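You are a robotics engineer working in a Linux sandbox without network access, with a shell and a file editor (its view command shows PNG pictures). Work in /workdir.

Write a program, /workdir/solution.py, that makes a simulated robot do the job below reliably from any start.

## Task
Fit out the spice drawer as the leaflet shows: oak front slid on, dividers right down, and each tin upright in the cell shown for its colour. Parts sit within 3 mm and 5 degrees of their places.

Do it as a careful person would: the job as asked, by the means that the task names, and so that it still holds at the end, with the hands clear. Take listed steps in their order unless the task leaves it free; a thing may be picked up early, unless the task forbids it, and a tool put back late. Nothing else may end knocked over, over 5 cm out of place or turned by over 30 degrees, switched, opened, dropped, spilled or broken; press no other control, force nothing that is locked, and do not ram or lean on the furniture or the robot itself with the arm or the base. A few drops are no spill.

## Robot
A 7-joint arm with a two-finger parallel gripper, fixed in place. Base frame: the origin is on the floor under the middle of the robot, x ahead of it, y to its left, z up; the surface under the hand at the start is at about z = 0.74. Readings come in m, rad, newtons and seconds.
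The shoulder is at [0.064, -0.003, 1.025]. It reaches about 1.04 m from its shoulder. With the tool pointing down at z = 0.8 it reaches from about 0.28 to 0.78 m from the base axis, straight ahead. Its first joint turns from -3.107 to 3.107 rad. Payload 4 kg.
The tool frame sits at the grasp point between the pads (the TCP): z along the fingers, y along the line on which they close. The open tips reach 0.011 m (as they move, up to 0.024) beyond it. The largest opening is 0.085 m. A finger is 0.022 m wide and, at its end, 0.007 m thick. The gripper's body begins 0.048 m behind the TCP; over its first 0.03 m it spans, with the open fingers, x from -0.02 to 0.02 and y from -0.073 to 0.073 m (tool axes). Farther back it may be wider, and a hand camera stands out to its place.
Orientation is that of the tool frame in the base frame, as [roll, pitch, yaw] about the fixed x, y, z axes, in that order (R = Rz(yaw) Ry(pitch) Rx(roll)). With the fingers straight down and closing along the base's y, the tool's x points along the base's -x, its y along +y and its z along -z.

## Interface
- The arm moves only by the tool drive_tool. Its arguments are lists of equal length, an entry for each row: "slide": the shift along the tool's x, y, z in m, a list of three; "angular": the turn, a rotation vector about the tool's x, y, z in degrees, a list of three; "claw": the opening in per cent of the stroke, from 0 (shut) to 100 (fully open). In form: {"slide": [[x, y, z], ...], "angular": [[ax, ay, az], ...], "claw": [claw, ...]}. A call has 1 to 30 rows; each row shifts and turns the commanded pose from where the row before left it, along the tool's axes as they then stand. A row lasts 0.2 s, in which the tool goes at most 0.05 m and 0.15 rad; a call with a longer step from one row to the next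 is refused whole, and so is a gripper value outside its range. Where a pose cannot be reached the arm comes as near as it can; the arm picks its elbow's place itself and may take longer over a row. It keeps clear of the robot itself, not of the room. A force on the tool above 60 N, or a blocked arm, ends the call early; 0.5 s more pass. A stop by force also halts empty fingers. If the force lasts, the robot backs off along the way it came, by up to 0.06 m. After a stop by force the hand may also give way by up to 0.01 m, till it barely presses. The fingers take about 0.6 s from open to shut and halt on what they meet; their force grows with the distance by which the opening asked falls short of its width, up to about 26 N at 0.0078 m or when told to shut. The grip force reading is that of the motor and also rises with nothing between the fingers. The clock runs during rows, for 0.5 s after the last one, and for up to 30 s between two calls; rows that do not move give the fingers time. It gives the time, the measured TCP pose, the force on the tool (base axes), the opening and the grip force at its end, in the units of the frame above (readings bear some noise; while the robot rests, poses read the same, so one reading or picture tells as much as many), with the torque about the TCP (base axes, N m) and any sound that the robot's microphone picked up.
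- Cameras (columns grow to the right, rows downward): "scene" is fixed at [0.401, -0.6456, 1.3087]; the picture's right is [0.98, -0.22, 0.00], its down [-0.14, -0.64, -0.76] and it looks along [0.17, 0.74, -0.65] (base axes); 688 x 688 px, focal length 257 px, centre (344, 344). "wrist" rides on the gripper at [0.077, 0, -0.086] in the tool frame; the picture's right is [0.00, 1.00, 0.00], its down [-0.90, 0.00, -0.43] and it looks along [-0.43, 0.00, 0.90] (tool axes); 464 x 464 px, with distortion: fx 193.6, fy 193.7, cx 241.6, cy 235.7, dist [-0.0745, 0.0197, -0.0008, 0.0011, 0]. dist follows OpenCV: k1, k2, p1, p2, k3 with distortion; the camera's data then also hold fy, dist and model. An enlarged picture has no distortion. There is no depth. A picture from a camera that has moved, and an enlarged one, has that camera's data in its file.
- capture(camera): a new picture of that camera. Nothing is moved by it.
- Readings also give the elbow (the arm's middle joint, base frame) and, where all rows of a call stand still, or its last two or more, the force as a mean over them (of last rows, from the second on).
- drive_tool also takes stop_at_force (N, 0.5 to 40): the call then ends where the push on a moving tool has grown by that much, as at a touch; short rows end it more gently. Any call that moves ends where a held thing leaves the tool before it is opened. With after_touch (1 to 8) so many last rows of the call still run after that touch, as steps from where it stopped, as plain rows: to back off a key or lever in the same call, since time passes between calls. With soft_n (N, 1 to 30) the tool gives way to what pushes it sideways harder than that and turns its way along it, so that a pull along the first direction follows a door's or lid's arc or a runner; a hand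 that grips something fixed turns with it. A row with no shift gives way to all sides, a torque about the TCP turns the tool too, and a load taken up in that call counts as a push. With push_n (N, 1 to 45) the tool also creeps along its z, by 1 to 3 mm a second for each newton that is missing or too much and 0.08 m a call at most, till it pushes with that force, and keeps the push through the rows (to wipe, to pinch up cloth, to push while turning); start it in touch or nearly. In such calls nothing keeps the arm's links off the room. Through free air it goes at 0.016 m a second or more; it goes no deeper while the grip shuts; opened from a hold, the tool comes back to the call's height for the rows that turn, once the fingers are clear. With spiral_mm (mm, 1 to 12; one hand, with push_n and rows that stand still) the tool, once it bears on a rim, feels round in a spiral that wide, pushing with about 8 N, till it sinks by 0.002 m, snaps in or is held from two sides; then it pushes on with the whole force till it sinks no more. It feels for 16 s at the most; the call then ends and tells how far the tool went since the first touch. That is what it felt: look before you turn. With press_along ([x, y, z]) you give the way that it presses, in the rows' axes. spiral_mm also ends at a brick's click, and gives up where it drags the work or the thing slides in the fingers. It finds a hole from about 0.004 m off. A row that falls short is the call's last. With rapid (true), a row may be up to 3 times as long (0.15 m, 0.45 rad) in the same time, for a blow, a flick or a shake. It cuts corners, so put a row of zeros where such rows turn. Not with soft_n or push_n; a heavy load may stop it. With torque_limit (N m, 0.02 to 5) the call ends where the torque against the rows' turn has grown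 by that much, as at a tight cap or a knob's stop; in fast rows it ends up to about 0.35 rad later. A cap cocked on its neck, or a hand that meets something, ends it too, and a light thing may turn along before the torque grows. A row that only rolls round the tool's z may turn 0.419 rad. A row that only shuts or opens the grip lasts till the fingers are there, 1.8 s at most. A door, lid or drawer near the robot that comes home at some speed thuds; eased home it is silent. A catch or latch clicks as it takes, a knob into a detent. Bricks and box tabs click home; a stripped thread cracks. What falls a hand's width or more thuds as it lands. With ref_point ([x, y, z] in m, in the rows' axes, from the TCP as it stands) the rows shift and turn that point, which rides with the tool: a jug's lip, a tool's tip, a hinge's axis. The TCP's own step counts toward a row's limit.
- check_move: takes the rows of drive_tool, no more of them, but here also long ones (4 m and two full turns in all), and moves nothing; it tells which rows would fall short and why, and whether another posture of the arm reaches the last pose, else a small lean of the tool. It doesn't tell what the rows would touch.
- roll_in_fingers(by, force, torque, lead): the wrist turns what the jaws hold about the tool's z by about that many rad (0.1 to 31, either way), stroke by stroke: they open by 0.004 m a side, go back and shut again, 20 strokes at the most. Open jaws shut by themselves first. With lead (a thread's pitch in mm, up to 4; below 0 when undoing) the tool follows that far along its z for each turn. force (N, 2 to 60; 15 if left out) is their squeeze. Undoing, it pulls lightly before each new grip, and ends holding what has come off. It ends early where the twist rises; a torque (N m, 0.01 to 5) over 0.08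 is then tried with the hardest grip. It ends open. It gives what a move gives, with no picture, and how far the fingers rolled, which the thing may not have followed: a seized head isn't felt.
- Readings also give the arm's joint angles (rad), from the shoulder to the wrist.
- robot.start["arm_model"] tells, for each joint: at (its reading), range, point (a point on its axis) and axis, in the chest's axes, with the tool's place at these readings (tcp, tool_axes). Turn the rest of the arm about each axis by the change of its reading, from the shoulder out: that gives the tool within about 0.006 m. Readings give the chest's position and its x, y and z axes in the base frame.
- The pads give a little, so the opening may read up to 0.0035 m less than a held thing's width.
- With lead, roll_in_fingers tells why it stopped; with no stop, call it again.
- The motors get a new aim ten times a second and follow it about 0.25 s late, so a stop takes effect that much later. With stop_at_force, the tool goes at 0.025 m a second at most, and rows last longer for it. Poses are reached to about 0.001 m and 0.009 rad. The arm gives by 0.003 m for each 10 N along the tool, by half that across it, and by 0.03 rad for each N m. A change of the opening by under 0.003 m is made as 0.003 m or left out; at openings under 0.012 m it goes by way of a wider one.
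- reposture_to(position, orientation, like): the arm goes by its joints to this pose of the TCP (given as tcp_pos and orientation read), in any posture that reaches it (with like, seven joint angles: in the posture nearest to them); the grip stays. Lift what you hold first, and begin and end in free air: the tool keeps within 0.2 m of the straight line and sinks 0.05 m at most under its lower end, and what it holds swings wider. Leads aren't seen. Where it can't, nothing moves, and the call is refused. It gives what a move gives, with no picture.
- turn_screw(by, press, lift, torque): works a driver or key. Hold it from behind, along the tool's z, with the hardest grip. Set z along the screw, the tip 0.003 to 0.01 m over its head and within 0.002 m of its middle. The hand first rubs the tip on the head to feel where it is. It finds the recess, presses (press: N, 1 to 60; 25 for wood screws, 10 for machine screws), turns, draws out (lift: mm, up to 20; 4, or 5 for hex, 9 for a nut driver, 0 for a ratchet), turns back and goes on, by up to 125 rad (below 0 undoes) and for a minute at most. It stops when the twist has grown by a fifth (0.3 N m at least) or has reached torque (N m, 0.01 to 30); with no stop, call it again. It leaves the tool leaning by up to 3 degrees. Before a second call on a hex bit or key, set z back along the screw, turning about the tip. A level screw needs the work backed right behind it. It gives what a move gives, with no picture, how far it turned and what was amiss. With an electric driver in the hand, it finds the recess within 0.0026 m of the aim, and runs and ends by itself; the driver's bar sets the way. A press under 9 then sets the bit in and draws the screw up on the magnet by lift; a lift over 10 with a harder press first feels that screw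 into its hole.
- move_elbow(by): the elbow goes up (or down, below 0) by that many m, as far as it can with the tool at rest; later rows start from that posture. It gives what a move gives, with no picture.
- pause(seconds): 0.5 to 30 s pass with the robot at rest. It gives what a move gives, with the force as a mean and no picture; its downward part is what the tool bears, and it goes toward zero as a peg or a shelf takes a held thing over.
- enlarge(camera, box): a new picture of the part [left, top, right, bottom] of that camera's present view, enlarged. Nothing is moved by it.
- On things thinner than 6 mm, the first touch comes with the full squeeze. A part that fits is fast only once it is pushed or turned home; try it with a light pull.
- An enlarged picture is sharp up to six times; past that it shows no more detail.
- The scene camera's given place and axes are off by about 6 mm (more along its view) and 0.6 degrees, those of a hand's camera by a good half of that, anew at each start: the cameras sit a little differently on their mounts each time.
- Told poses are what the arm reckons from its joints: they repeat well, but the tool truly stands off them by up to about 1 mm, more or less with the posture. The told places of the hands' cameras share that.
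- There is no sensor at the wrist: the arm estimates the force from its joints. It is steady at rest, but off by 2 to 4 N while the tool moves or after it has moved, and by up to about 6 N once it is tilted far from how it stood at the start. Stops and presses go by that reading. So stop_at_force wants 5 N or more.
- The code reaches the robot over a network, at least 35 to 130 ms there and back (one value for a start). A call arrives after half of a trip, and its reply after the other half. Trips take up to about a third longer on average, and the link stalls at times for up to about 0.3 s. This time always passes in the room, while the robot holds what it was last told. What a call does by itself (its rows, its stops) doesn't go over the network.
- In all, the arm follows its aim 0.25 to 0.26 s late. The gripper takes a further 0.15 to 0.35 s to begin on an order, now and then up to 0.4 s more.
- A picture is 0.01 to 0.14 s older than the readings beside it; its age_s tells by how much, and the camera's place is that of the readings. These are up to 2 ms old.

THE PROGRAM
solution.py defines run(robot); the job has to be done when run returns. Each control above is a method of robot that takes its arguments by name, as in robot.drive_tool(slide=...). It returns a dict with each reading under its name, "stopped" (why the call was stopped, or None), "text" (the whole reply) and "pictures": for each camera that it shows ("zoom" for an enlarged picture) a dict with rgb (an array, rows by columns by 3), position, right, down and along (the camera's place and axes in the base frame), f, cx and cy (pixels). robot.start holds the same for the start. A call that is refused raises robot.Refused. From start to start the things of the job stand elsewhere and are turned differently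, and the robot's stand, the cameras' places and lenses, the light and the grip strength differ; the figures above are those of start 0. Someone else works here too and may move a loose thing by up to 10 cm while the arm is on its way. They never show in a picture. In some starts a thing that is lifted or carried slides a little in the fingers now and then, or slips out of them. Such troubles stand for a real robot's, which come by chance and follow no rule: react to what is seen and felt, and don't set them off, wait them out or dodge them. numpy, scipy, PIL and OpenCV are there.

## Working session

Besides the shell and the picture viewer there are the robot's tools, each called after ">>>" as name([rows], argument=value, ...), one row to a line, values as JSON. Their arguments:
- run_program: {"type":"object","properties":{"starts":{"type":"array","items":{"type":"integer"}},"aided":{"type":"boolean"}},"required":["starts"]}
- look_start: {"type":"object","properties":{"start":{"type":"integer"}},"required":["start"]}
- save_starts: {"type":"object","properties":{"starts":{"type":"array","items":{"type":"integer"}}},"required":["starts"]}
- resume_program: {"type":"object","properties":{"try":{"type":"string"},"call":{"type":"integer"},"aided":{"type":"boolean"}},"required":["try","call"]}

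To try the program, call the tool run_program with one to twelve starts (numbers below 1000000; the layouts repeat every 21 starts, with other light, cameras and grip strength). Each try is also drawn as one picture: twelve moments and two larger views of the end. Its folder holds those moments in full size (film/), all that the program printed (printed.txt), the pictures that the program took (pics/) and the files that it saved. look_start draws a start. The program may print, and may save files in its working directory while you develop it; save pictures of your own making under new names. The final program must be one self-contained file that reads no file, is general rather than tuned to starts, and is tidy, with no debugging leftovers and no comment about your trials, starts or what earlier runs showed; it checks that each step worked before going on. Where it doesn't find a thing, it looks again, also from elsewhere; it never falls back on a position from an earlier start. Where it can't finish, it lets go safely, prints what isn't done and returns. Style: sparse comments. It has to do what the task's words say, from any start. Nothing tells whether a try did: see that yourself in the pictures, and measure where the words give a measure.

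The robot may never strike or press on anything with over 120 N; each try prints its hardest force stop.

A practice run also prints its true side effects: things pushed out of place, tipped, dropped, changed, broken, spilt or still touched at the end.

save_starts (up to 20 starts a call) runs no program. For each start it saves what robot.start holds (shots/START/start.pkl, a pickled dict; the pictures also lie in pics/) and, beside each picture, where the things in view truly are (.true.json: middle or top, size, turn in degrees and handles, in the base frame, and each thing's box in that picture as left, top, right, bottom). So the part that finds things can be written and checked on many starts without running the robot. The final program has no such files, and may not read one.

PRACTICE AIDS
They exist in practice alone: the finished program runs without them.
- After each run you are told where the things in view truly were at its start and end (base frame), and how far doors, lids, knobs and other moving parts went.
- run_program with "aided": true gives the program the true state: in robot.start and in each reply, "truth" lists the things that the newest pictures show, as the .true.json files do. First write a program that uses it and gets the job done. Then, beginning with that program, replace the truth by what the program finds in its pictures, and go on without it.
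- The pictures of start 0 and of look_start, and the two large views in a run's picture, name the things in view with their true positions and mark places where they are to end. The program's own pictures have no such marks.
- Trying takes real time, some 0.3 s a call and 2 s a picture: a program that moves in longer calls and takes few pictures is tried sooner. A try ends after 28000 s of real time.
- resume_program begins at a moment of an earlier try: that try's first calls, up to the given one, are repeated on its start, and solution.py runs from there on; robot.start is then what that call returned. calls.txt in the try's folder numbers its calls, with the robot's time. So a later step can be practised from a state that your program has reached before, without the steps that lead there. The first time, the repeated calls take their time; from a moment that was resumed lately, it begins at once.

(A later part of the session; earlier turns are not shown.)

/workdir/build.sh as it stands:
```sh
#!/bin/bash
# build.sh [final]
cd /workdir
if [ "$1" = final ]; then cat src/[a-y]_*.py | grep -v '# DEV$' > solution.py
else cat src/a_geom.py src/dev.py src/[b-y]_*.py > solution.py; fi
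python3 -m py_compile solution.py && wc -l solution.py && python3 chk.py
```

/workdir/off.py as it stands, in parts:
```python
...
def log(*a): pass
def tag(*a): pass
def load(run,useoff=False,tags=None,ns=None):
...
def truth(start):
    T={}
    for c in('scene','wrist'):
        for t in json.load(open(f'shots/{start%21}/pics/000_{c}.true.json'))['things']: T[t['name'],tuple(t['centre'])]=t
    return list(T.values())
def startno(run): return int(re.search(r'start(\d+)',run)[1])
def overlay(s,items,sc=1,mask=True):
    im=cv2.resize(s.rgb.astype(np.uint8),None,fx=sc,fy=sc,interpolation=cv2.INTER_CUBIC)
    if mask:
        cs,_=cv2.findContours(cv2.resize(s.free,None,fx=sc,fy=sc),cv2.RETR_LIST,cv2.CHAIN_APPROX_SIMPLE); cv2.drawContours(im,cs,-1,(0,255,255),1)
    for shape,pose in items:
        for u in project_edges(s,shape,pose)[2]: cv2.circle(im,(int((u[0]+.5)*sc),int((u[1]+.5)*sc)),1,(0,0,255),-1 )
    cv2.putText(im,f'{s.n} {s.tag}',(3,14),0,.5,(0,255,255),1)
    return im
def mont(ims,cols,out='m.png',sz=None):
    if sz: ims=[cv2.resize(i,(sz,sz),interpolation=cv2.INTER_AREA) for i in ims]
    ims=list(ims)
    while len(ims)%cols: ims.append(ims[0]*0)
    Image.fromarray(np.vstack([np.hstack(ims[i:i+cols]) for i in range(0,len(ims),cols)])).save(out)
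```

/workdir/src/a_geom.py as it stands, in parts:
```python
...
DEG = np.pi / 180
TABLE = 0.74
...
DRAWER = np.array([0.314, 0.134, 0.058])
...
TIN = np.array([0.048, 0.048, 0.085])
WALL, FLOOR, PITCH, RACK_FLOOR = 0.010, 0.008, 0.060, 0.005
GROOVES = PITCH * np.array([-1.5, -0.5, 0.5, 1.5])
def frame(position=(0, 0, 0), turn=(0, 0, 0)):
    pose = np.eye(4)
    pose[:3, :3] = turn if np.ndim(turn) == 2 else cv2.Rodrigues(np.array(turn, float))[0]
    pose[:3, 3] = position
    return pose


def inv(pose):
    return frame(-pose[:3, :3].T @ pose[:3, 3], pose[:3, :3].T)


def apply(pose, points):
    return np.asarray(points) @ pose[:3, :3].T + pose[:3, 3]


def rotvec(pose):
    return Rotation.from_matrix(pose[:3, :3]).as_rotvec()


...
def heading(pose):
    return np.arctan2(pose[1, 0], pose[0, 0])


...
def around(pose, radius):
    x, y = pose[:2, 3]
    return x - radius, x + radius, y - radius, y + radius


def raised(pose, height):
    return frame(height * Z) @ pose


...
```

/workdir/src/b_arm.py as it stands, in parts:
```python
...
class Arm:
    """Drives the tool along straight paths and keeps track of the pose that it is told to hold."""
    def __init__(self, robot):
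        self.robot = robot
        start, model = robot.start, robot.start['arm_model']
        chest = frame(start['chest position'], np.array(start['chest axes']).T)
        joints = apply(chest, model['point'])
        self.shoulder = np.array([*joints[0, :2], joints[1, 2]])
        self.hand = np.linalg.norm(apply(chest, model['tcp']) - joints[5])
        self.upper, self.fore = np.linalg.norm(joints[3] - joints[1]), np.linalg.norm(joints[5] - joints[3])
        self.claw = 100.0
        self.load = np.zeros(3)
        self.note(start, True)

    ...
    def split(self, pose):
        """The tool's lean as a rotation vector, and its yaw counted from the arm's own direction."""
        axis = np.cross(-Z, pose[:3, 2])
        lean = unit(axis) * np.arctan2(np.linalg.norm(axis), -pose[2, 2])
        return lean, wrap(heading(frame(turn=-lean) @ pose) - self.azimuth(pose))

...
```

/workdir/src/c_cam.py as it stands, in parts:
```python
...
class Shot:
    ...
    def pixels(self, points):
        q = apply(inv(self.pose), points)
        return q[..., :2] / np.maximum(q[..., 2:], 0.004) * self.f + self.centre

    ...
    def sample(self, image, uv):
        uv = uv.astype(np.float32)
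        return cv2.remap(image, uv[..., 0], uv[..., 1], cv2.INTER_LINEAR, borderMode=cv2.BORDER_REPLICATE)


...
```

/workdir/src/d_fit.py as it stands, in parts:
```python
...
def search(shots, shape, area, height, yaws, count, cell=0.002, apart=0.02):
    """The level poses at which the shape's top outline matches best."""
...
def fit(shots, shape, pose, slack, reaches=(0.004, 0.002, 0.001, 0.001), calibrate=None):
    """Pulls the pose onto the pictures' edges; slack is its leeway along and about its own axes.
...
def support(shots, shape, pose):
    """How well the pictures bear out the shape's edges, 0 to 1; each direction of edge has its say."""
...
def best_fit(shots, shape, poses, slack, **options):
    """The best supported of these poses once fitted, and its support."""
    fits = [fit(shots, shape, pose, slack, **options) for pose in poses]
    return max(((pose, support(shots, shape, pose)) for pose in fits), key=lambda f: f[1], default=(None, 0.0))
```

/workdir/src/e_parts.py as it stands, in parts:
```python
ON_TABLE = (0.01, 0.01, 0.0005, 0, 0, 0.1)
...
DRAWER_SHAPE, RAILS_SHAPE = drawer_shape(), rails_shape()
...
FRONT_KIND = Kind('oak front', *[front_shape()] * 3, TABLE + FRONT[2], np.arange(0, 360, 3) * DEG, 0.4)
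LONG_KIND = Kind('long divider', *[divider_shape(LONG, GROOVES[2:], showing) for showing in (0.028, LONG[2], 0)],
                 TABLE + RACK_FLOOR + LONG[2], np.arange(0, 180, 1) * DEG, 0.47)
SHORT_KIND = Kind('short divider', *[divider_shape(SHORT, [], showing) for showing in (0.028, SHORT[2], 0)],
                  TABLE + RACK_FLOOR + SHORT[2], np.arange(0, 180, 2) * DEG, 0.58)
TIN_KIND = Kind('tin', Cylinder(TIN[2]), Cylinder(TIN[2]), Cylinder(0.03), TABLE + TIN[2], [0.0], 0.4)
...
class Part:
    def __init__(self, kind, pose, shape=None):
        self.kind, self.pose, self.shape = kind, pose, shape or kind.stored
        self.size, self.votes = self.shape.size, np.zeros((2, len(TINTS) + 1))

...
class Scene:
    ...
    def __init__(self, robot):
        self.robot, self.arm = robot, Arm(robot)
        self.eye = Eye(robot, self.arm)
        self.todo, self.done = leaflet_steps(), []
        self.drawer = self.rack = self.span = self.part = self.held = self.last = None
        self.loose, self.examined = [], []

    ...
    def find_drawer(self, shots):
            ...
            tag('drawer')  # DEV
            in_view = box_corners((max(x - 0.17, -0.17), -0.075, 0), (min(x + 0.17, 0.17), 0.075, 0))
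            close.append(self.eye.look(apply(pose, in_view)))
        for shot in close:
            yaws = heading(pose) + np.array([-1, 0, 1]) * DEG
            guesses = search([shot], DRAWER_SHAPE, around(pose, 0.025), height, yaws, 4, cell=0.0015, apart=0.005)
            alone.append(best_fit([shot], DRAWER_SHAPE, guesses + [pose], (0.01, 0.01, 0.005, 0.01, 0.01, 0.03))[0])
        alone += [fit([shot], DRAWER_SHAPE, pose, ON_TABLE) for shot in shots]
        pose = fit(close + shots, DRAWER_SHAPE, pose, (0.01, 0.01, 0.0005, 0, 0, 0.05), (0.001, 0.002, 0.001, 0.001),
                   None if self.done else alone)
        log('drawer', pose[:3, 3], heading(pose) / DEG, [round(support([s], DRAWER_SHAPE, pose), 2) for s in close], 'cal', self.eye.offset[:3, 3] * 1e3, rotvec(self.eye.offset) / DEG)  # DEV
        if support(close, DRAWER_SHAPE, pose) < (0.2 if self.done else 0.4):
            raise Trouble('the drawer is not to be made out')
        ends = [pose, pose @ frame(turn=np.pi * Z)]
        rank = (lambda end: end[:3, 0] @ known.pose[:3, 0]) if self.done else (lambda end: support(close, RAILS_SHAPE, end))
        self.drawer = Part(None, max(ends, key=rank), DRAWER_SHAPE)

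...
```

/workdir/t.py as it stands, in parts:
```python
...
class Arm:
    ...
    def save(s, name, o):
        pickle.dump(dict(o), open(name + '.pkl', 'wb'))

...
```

```bash
cd /workdir; cat > t12.py <<'E'
from off import *
for run in ['runs/022_start2','runs/022_start10','runs/021_start1','runs/021_start6','runs/021_start7','runs/021_start8']:
    S,eye=load(run,True)
    print(run,[(s.n,s.tag[:11]) for s in S if s.tag.startswith(('round','survey'))][8:])
    T={}
    for s in S[-17:]:
        for t in s.rec['truth'] or []:
            if 'tin' not in t['name']: T[t['name']]=t
    for k,t in sorted(T.items()): print('  ',k,{a:b for a,b in t.items() if a not in('name','box')})
E
python3 t12.py | cut -c1-260
```

```text
runs/022_start2 [(13, 'round tin'), (14, 'round tin'), (15, 'round tin'), (16, 'round long '), (17, 'round long '), (18, 'round long '), (19, 'round short'), (20, 'round short'), (21, 'round short'), (22, 'round short'), (23, 'round short'), (24, 'round short'
   long divider {'centre': [0.788, -0.021, 0.767], 'size': [0.301, 0.006, 0.044], 'yaw': -90.0, 'tilt': 0, 'foot_top_z': [0.745, 0.789]}
   oak drawer front {'centre': [0.727, -0.31, 0.749], 'size': [0.018, 0.156, 0.092], 'yaw': 8.0, 'tilt': 90, 'foot_top_z': [0.74, 0.758]}
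   short divider {'centre': [0.743, 0.063, 0.78], 'size': [0.121, 0.006, 0.044], 'yaw': -92.0, 'tilt': 0, 'foot_top_z': [0.758, 0.802]}
runs/022_start10 [(19, 'survey'), (20, 'survey'), (21, 'survey'), (22, 'survey'), (23, 'survey'), (24, 'survey'), (25, 'survey'), (26, 'survey'), (27, 'round oak f'), (28, 'round oak f'), (29, 'round oak f'), (30, 'round short'), (31, 'round short'), (32, 'rou
   long divider {'centre': [0.746, -0.053, 0.767], 'size': [0.301, 0.006, 0.044], 'yaw': -89.0, 'tilt': 0, 'foot_top_z': [0.745, 0.789]}
   oak drawer front {'centre': [0.72, -0.385, 0.786], 'size': [0.018, 0.156, 0.092], 'yaw': -5.0, 'tilt': 0, 'foot_top_z': [0.74, 0.832]}
   short divider {'centre': [0.709, 0.023, 0.767], 'size': [0.121, 0.006, 0.044], 'yaw': -89.0, 'tilt': 9, 'foot_top_z': [0.745, 0.789]}
runs/021_start1 [(21, 'survey'), (22, 'survey'), (23, 'survey'), (24, 'survey'), (25, 'survey'), (26, 'survey'), (27, 'survey'), (28, 'survey'), (29, 'round oak f'), (30, 'round oak f'), (31, 'round oak f'), (32, 'round short'), (33, 'round short'), (34, 'roun
   long divider {'centre': [0.771, 0.032, 0.766], 'size': [0.301, 0.006, 0.044], 'yaw': -95.0, 'tilt': 68, 'foot_top_z': [0.755, 0.778]}
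   oak drawer front {'centre': [0.725, -0.288, 0.786], 'size': [0.018, 0.156, 0.092], 'yaw': -28.0, 'tilt': 0, 'foot_top_z': [0.74, 0.832]}
   short divider {'centre': [0.731, 0.102, 0.776], 'size': [0.121, 0.006, 0.044], 'yaw': -95.0, 'tilt': 41, 'foot_top_z': [0.757, 0.794]}
runs/021_start6 [(21, 'survey'), (22, 'survey'), (23, 'survey'), (24, 'survey'), (25, 'survey'), (26, 'survey'), (27, 'survey'), (28, 'survey'), (29, 'round oak f'), (30, 'round oak f'), (31, 'round oak f'), (32, 'round short'), (33, 'round short'), (34, 'roun
   long divider {'centre': [0.807, 0.03, 0.754], 'size': [0.301, 0.006, 0.044], 'yaw': -84.0, 'tilt': 91, 'foot_top_z': [0.74, 0.768]}
   oak drawer front {'centre': [0.794, -0.231, 0.786], 'size': [0.018, 0.156, 0.092], 'yaw': -1.0, 'tilt': 0, 'foot_top_z': [0.74, 0.832]}
   short divider {'centre': [0.712, 0.094, 0.767], 'size': [0.121, 0.006, 0.044], 'yaw': -79.0, 'tilt': 0, 'foot_top_z': [0.745, 0.789]}
runs/021_start7 [(21, 'survey'), (22, 'survey'), (23, 'survey'), (24, 'survey'), (25, 'survey'), (26, 'survey'), (27, 'survey'), (28, 'survey'), (29, 'round oak f'), (30, 'round oak f'), (31, 'round oak f'), (32, 'round short'), (33, 'round short'), (34, 'roun
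   long divider {'centre': [0.788, -0.055, 0.766], 'size': [0.301, 0.006, 0.044], 'yaw': -90.0, 'tilt': 90, 'foot_top_z': [0.757, 0.775]}
   oak drawer front {'centre': [0.693, -0.361, 0.786], 'size': [0.018, 0.156, 0.092], 'yaw': 6.0, 'tilt': 0, 'foot_top_z': [0.74, 0.832]}
   short divider {'centre': [0.782, 0.026, 0.761], 'size': [0.121, 0.006, 0.044], 'yaw': -91.0, 'tilt': 90, 'foot_top_z': [0.758, 0.764]}
runs/021_start8 [(21, 'survey'), (22, 'survey'), (23, 'survey'), (24, 'survey'), (25, 'survey'), (26, 'survey'), (27, 'survey'), (28, 'survey'), (29, 'round oak f'), (30, 'round oak f'), (31, 'round oak f'), (32, 'round short'), (33, 'round short'), (34, 'roun
   long divider {'centre': [0.753, -0.069, 0.768], 'size': [0.301, 0.006, 0.044], 'yaw': -91.0, 'tilt': 9, 'foot_top_z': [0.745, 0.79]}
   oak drawer front {'centre': [0.706, -0.367, 0.786], 'size': [0.018, 0.156, 0.092], 'yaw': -8.0, 'tilt': 0, 'foot_top_z': [0.74, 0.832]}
   short divider {'centre': [0.72, 0.0, 0.78], 'size': [0.121, 0.006, 0.044], 'yaw': -64.0, 'tilt': 0, 'foot_top_z': [0.758, 0.802]}
```

```bash
cd /workdir; sed -i 's/WALL, FLOOR, PITCH, RACK_FLOOR = 0.010, 0.008/WALL, FLOOR, PITCH, RACK_FLOOR = 0.010, 0.007/' src/a_geom.py; ./build.sh final; cat > t13.py <<'E'
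from off import *
S,eye=load('runs/022_start2',True,ns=[53,54,55])
sh=FRONT_KIND.whole
pose=frame((0.727,-0.31,0.749),98*DEG*Z)@frame(turn=-90*DEG*X)@frame(0.046*Z)
pose=fit(S,sh,pose,(0.01,0.0005,0.01,0.01,0.1,0.01)); print(pose,support(S,sh,pose))
ims=[]
for s in S:
    xs=np.arange(-0.09,0.09,0.0002); zs=np.arange(0.012,-0.04,-0.0002)
    g=np.dstack([np.tile(xs,(len(zs),1)),np.full((len(zs),len(xs)),-0.009),np.tile(zs[:,None],(1,len(xs)))])
    im=s.sample(s.rgb,s.pixels(apply(pose,g))); im=((im-im.mean())*2+128).clip(0,255).astype(np.uint8)
    for z in range(0,-26,-5): r=int((0.012-z/1e3)/0.0002); im[r,:25]=(255,0,0); cv2.putText(im,str(z),(27,r+4),0,.4,(255,0,0))
    print(apply(inv(pose),s.pose[:3,3]))
    ims.append(im)
Image.fromarray(np.vstack(ims)).save('m.png')
a=S[0].rec
import pickle
st=pickle.load(open('shots/0/start.pkl','rb'))
class R: start=st
A=Arm.__new__(Arm)
def near_truth(*a): return ''
st['stopped']=None
A.__init__(R); print(A.shoulder,A.hand,A.upper,A.fore); print(st['arm_model']['range'])
E
python3 t13.py
```

```text
1345 solution.py
unused: []
[[-0.1438 -0.0048 -0.9896  0.6821]
 [ 0.9896 -0.0081 -0.1437 -0.317 ]
 [-0.0073 -1.      0.0059  0.7487]
 [ 0.      0.      0.      1.    ]] 0.4156288639637
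[-0.0653 -0.2311  0.0412]
[-0.031  -0.2353 -0.0868]
[ 0.0976 -0.232  -0.0581]Traceback (most recent call last):
  File "/workdir/t13.py", line 22, in <module>
    A.__init__(R); print(A.shoulder,A.hand,A.upper,A.fore); print(st['arm_model']['range'])
    ~~~~~~~~~~^^^
  File "<string>", line 146, in __init__
  File "<string>", line 152, in note
NameError: name 'near_truth' is not defined
```

View /workdir/m.png

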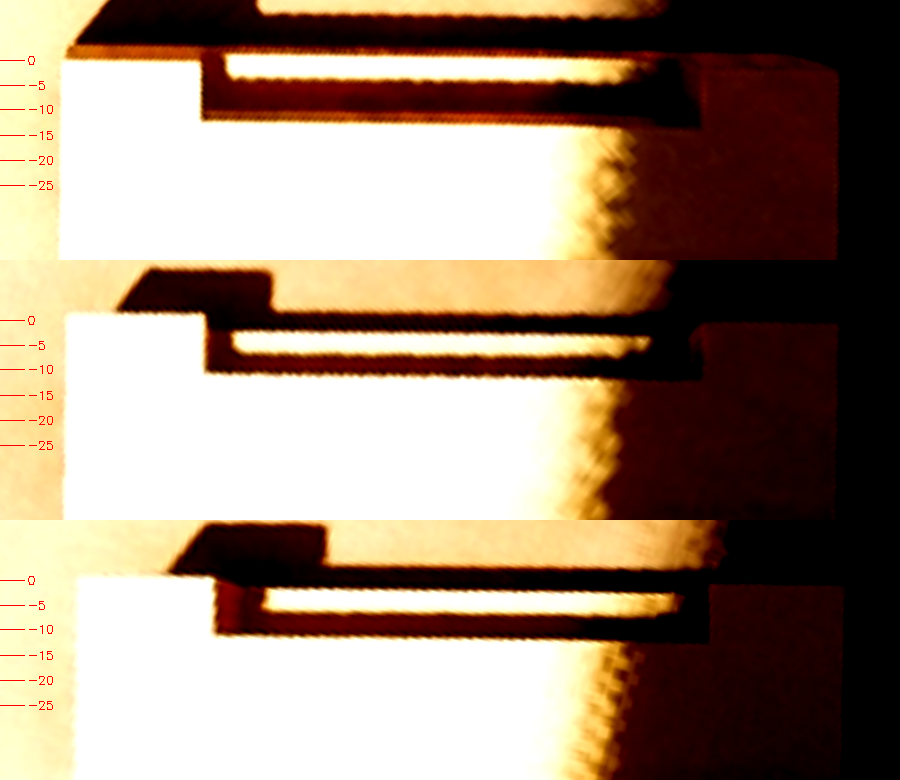

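```bash
cd /workdir; cat > t13.py <<'E'
from off import *
import off
for t in truth(2): 
    if 'tin' not in t['name']: print({a:b for a,b in t.items() if a not in('box',)})
for run in sorted(glob.glob('runs/020_*'))+['runs/022_start2','runs/022_start10']:
    S,eye=load(run,True,tags=['survey','drawer']); S=S[:12]
    L=open(run+'/log.txt').read().split('\n')
    dz={}
    for l in L[:120]:
        if l.startswith('  part'):
            v=[float(x) for x in re.findall(r'-?\d+\.\d*',l)]
            kind=[k for k in (TIN_KIND,FRONT_KIND,LONG_KIND,SHORT_KIND) if k.name in l][0]
            p=fit(S[:8],kind.stored,frame(v[:3],v[3]*DEG*Z),(0.01,0.01,0.01,0,0,0.1))
            dz.setdefault(kind.name[:5],[]).append((p[2,3]-kind.height)*1e3)
    print(run[5:],{k:round(float(np.median(v)),1) for k,v in dz.items()},eye.offset[:3,3]*1e3)
st=pickle.load(open('shots/0/start.pkl','rb'))
class R: start=st
off.near_truth=lambda *a:''
st['stopped']=None
A=Arm(R); print(A.shoulder,A.hand,A.upper,A.fore); print(st['arm_model']['range'])
E
python3 t13.py
```

```text
{'name': 'oak drawer front', 'centre': [0.775, -0.306, 0.786], 'size': [0.018, 0.156, 0.092], 'yaw': 9.0, 'tilt': 0, 'foot_top_z': [0.74, 0.832]}
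{'name': 'long divider', 'centre': [0.788, -0.021, 0.767], 'size': [0.301, 0.006, 0.044], 'yaw': -90.0, 'tilt': 0, 'foot_top_z': [0.745, 0.789]}
{'name': 'short divider', 'centre': [0.712, -0.097, 0.767], 'size': [0.121, 0.006, 0.044], 'yaw': -90.0, 'tilt': 0, 'foot_top_z': [0.745, 0.789]}
{'name': 'short divider', 'centre': [0.712, 0.055, 0.767], 'size': [0.121, 0.006, 0.044], 'yaw': -90.0, 'tilt': 0, 'foot_top_z': [0.745, 0.789]}
{'name': 'short divider', 'centre': [0.75, -0.097, 0.767], 'size': [0.121, 0.006, 0.044], 'yaw': -90.0, 'tilt': 0, 'foot_top_z': [0.745, 0.789]}
{'name': 'short divider', 'centre': [0.75, 0.055, 0.767], 'size': [0.121, 0.006, 0.044], 'yaw': -90.0, 'tilt': 0, 'foot_top_z': [0.745, 0.789]}
020_start42 {'tin': -0.7, 'oak f': -1.0, 'long ': -0.5, 'short': -1.8} [ 3.1185  1.744  -1.8709]
020_start44 {'tin': 0.1, 'oak f': -0.6, 'long ': -1.3, 'short': -0.8} [-0.3892  1.4282 -4.3832]
020_start47 {'tin': 0.0, 'oak f': -0.6, 'long ': -1.4, 'short': -1.0} [ 2.2167  1.8945 -1.706 ]
020_start48 {'tin': 1.5, 'oak f': 1.2, 'long ': 0.7, 'short': 1.1} [ 1.3952 -0.3541  2.8868]
020_start50 {'tin': 1.4, 'oak f': 1.5, 'long ': 1.5, 'short': 1.6} [-5.1747 -2.3129  2.9663]
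020_start51 {'tin': 1.0, 'oak f': 0.6, 'long ': 0.6, 'short': 0.7} [4.9586 0.061  6.0273]
020_start52 {'tin': -0.6, 'oak f': -1.1, 'long ': -1.1, 'short': -0.9} [ 0.3061  1.2442 -3.5061]
020_start53 {'tin': 1.6, 'oak f': 3.6, 'long ': 1.5, 'short': 1.4} [0.3272 1.5711 1.1199]
020_start54 {'tin': 0.4, 'oak f': -0.3, 'long ': 0.3, 'short': 0.1} [-2.1289 -3.0171 -1.4353]
020_start55 {'tin': -0.8, 'oak f': -1.4, 'long ': -1.7, 'short': -1.6} [-0.5285 -0.683  -2.3574]
022_start2 {} [-4.0963 -1.3831 -1.2113]
022_start10 {'tin': -0.2, 'oak f': -0.2, 'long ': 0.1, 'short': 0.1} [ 0.9064  1.9982 -4.4479]
[0.0601 0.0002 1.0248] 0.3095000323101813 0.4207262912576297 0.31442968186483156
[[-3.05433, 3.05433], [-2.19911, 2.19911], [-3.05433, 3.05433], [0.03491, 2.53073], [-3.05433, 3.05433], [-2.04204, 2.04204], [-3.05433, 3.05433]]
```

```bash
cd /workdir; for r in runs/020_*; do grep -m1 "^drawer \[" $r/log.txt | cut -c1-60; done; cat > t13.py <<'E'
from off import *
for run in sorted(glob.glob('runs/020_*'))+['runs/022_start10']:
  L=open(run+'/log.txt').read().split('\n')
  T=truth(startno(run)) if startno(run)%21<20 else []
  for mode in (0,1):
    S,eye=load(run,False,tags=['survey','drawer']); shots,close=S[:8],S[8:12]
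    height=TABLE+DRAWER[2]
    poses = search(shots, DRAWER_SHAPE, (0.45,0.7,-0.3,0.3), height, np.arange(0, 180, 2) * DEG, 4, cell=0.003)
    pose, score = best_fit(shots, DRAWER_SHAPE, poses, ON_TABLE)
    alone=[]
    for shot in close:
        yaws = heading(pose) + np.array([-1, 0, 1]) * DEG
        guesses = search([shot], DRAWER_SHAPE, around(pose, 0.025), height, yaws, 4, cell=0.0015, apart=0.005)
        alone.append(best_fit([shot], DRAWER_SHAPE, guesses + [pose], (0.01, 0.01, 0.005, 0.01, 0.01, 0.03))[0])
    alone += [fit([shot], DRAWER_SHAPE, pose, ON_TABLE) for shot in shots]
    if mode: pose[2,3]=height
    pose = fit(close + shots, DRAWER_SHAPE, pose, (0.01, 0.01, 0.0005*(1-mode), 0, 0, 0.05), (0.001, 0.002, 0.001, 0.001),alone)
    dz={};err=[]
    for l in L[:120]:
        if l.startswith('  part'):
            v=[float(x) for x in re.findall(r'-?\d+\.\d*',l)]
            kind=[k for k in (TIN_KIND,FRONT_KIND,LONG_KIND,SHORT_KIND) if k.name in l][0]
            p=fit(shots,kind.stored,frame(v[:3],v[3]*DEG*Z),(0.01,0.01,0.01,0,0,0.1))
            dz.setdefault(kind.name[:5],[]).append((p[2,3]-kind.height)*1e3)
    print(run[5:],mode,pose[:3,3],'%.3f'%support(close,DRAWER_SHAPE,pose),{k:round(float(np.median(v)),1) for k,v in dz.items()},eye.offset[:3,3]*1e3,rotvec(eye.offset)/DEG)
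E
python3 t13.py
```

```text
drawer [ 0.568  -0.06    0.7972] -90.02032353246695 [0.67, 0
drawer [ 0.5674 -0.0593  0.7974] -89.91262785106221 [0.82, 0
drawer [ 0.5672 -0.1102  0.7975] -89.96781180886569 [0.74, 0
drawer [ 0.5685 -0.0099  0.7988] -89.97455071728568 [0.73, 0
drawer [ 0.5674 -0.1103  0.799 ] -89.94137098923169 [0.66, 0
drawer [ 0.5682 -0.0604  0.7985] -89.9399294859151 [0.76, 0.
drawer [ 0.5671 -0.1102  0.797 ] -90.07909330212533 [0.72, 0
drawer [0.5685 0.0889 0.799 ] -90.07277914913429 [0.78, 0.85
drawer [ 0.5684 -0.1592  0.7978] -89.98308216955341 [0.78, 0
drawer [ 0.5681 -0.16    0.7967] -90.02513481473983 [0.73, 0
020_start42 0 [ 0.568  -0.06    0.7973] 0.734 {'tin': -0.5, 'oak f': -0.9, 'long ': -0.4, 'short': -1.7} [ 3.1183  1.8009 -1.9485] [ 0.0596 -0.0895 -0.4233]
020_start42 1 [ 0.568 -0.06   0.798] 0.735 {'tin': 0.3, 'oak f': -0.3, 'long ': 0.3, 'short': -0.8} [ 3.1061  2.2245 -2.5369] [ 0.0959 -0.0854 -0.4232]
020_start44 0 [ 0.5674 -0.0593  0.7973] 0.834 {'tin': -0.1, 'oak f': -0.7, 'long ': -1.4, 'short': -0.9} [-0.3902  1.3712 -4.2971] [-0.3306 -0.306  -0.2829]
020_start44 1 [ 0.5674 -0.0593  0.798 ] 0.836 {'tin': 0.6, 'oak f': 0.1, 'long ': -0.6, 'short': -0.0} [-0.3926  1.7838 -4.9102] [-0.2967 -0.3056 -0.2837]
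020_start47 0 [ 0.5672 -0.1102  0.7977] 0.796 {'tin': 0.3, 'oak f': -0.4, 'long ': -1.0, 'short': -0.7} [ 2.208   2.0407 -1.9176] [-0.2728  0.4629 -0.4287]
020_start47 1 [ 0.5672 -0.1102  0.798 ] 0.796 {'tin': 0.6, 'oak f': -0.1, 'long ': -0.7, 'short': -0.3} [ 2.2005  2.2124 -2.1646] [-0.2583  0.4644 -0.428 ]
020_start48 0 [ 0.5685 -0.0099  0.7987] 0.722 {'tin': 1.4, 'oak f': 1.2, 'long ': 0.6, 'short': 1.0} [ 1.3926 -0.4124  2.9732] [ 0.2246 -0.1152  0.2171]
020_start48 1 [ 0.5685 -0.0099  0.798 ] 0.724 {'tin': 0.6, 'oak f': 0.4, 'long ': -0.3, 'short': 0.1} [ 1.3837 -0.837   3.6061] [ 0.1896 -0.1126  0.2183]
020_start50 0 [ 0.5674 -0.1103  0.799 ] 0.726 {'tin': 1.4, 'oak f': 1.5, 'long ': 1.5, 'short': 1.6} [-5.174  -2.3192  2.9753] [-0.07   -0.127  -0.1262]
020_start50 1 [ 0.5674 -0.1103  0.798 ] 0.723 {'tin': 0.4, 'oak f': 0.2, 'long ': 0.3, 'short': 0.4} [-5.1713 -2.9465  3.8154] [-0.1254 -0.1243 -0.1261]
020_start51 0 [ 0.5682 -0.0604  0.7985] 0.783 {'tin': 1.0, 'oak f': 0.6, 'long ': 0.6, 'short': 0.7} [4.9586 0.0624 6.0252] [ 0.3928 -0.0754  0.1111]
020_start51 1 [ 0.5682 -0.0604  0.798 ] 0.784 {'tin': 0.5, 'oak f': 0.0, 'long ': -0.0, 'short': 0.1} [ 4.9543 -0.2359  6.4606] [ 0.367  -0.0743  0.1109]
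020_start52 0 [ 0.5671 -0.1102  0.797 ] 0.744 {'tin': -0.4, 'oak f': -1.2, 'long ': -1.2, 'short': -1.0} [ 0.3065  1.2125 -3.4658] [-0.1747  0.206  -0.0554]
020_start52 1 [ 0.5671 -0.1102  0.798 ] 0.741 {'tin': 0.1, 'oak f': 0.0, 'long ': 0.1, 'short': 0.2} [ 0.2987  1.8433 -4.3396] [-0.1215  0.2082 -0.052 ]
020_start53 0 [0.5685 0.0889 0.799 ] 0.801 {'tin': 1.7, 'oak f': 3.6, 'long ': 1.5, 'short': 1.4} [0.3269 1.5783 1.1102] [-0.2596 -0.1036 -0.1644]
020_start53 1 [0.5685 0.0889 0.798 ] 0.802 {'tin': 0.7, 'oak f': 2.4, 'long ': 0.2, 'short': 0.2} [0.3214 0.9439 2.0077] [-0.3146 -0.1022 -0.1648]
020_start54 0 [ 0.5684 -0.1592  0.7978] 0.805 {'tin': 0.3, 'oak f': -0.3, 'long ': 0.2, 'short': 0.1} [-2.1288 -3.031  -1.416 ] [-0.2813  0.0111  0.4745]
020_start54 1 [ 0.5684 -0.1592  0.798 ] 0.805 {'tin': 0.6, 'oak f': -0.0, 'long ': 0.6, 'short': 0.4} [-2.1267 -2.8818 -1.6292] [-0.2685  0.0109  0.4746]
020_start55 0 [ 0.5681 -0.16    0.7966] 0.774 {'tin': -0.8, 'oak f': -1.5, 'long ': -1.8, 'short': -1.6} [-0.5288 -0.7152 -2.3114] [-0.6717  0.1922  0.2486]
020_start55 1 [ 0.5681 -0.16    0.798 ] 0.772 {'tin': 0.5, 'oak f': 0.3, 'long ': -0.0, 'short': 0.1} [-0.5451  0.1407 -3.5211] [-0.5989  0.1966  0.2511]
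022_start10 0 [ 0.5684 -0.1099  0.7975] 0.817 {'tin': -0.2, 'oak f': -0.2, 'long ': 0.1, 'short': 0.1} [ 0.9059  1.9935 -4.4412] [ 0.0327 -0.1073 -0.2694]
022_start10 1 [ 0.5684 -0.1099  0.798 ] 0.819 {'tin': 0.3, 'oak f': 0.4, 'long ': 0.8, 'short': 0.8} [ 0.9047  2.3216 -4.9209] [ 0.0604 -0.1065 -0.2702]
```

```bash
cd /workdir; python3 - <<'E'
p='src/e_parts.py'; s=open(p).read()
s=s.replace("""        pose = fit(close + shots, DRAWER_SHAPE, pose, (0.01, 0.01, 0.0005, 0, 0, 0.05), (0.001, 0.002, 0.001, 0.001),
                   None if self.done else alone)""","""        pose = fit(close + shots, DRAWER_SHAPE, raised(pose, height - pose[2, 3]), (0.01, 0.01, 0, 0, 0, 0.05),
                   (0.001, 0.002, 0.001, 0.001), None if self.done else alone)""")
open(p,'w').write(s)
E
cat > t14.py <<'E'
from off import *
ims=[]
for run in ['runs/021_start1','runs/021_start6','runs/021_start7','runs/021_start8','runs/022_start10']:
    S,eye=load(run,True); R=[s for s in S if s.tag.startswith('round')][-9:]
    print(run,[(s.n,s.tag) for s in R])
    ims+=[overlay(s,[],mask=False) for s in (R[1],R[3],R[5],R[7])]
mont(ims,4,sz=400)
E
python3 t14.py
```

```text
runs/021_start1 [(32, 'round short divider'), (33, 'round short divider'), (34, 'round short divider'), (35, 'round short divider'), (36, 'round short divider'), (37, 'round short divider'), (38, 'round long divider'), (39, 'round long divider'), (40, 'round long divider')]
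runs/021_start6 [(32, 'round short divider'), (33, 'round short divider'), (34, 'round short divider'), (35, 'round short divider'), (36, 'round short divider'), (37, 'round short divider'), (38, 'round long divider'), (39, 'round long divider'), (40, 'round long divider')]
runs/021_start7 [(32, 'round short divider'), (33, 'round short divider'), (34, 'round short divider'), (35, 'round short divider'), (36, 'round short divider'), (37, 'round short divider'), (38, 'round long divider'), (39, 'round long divider'), (40, 'round long divider')]
runs/021_start8 [(29, 'round oak front'), (30, 'round oak front'), (31, 'round oak front'), (32, 'round short divider'), (33, 'round short divider'), (34, 'round short divider'), (35, 'round short divider'), (36, 'round short divider'), (37, 'round short divider')]
runs/022_start10 [(27, 'round oak front'), (28, 'round oak front'), (29, 'round oak front'), (30, 'round short divider'), (31, 'round short divider'), (32, 'round short divider'), (33, 'round short divider'), (34, 'round short divider'), (35, 'round short divider')]
```

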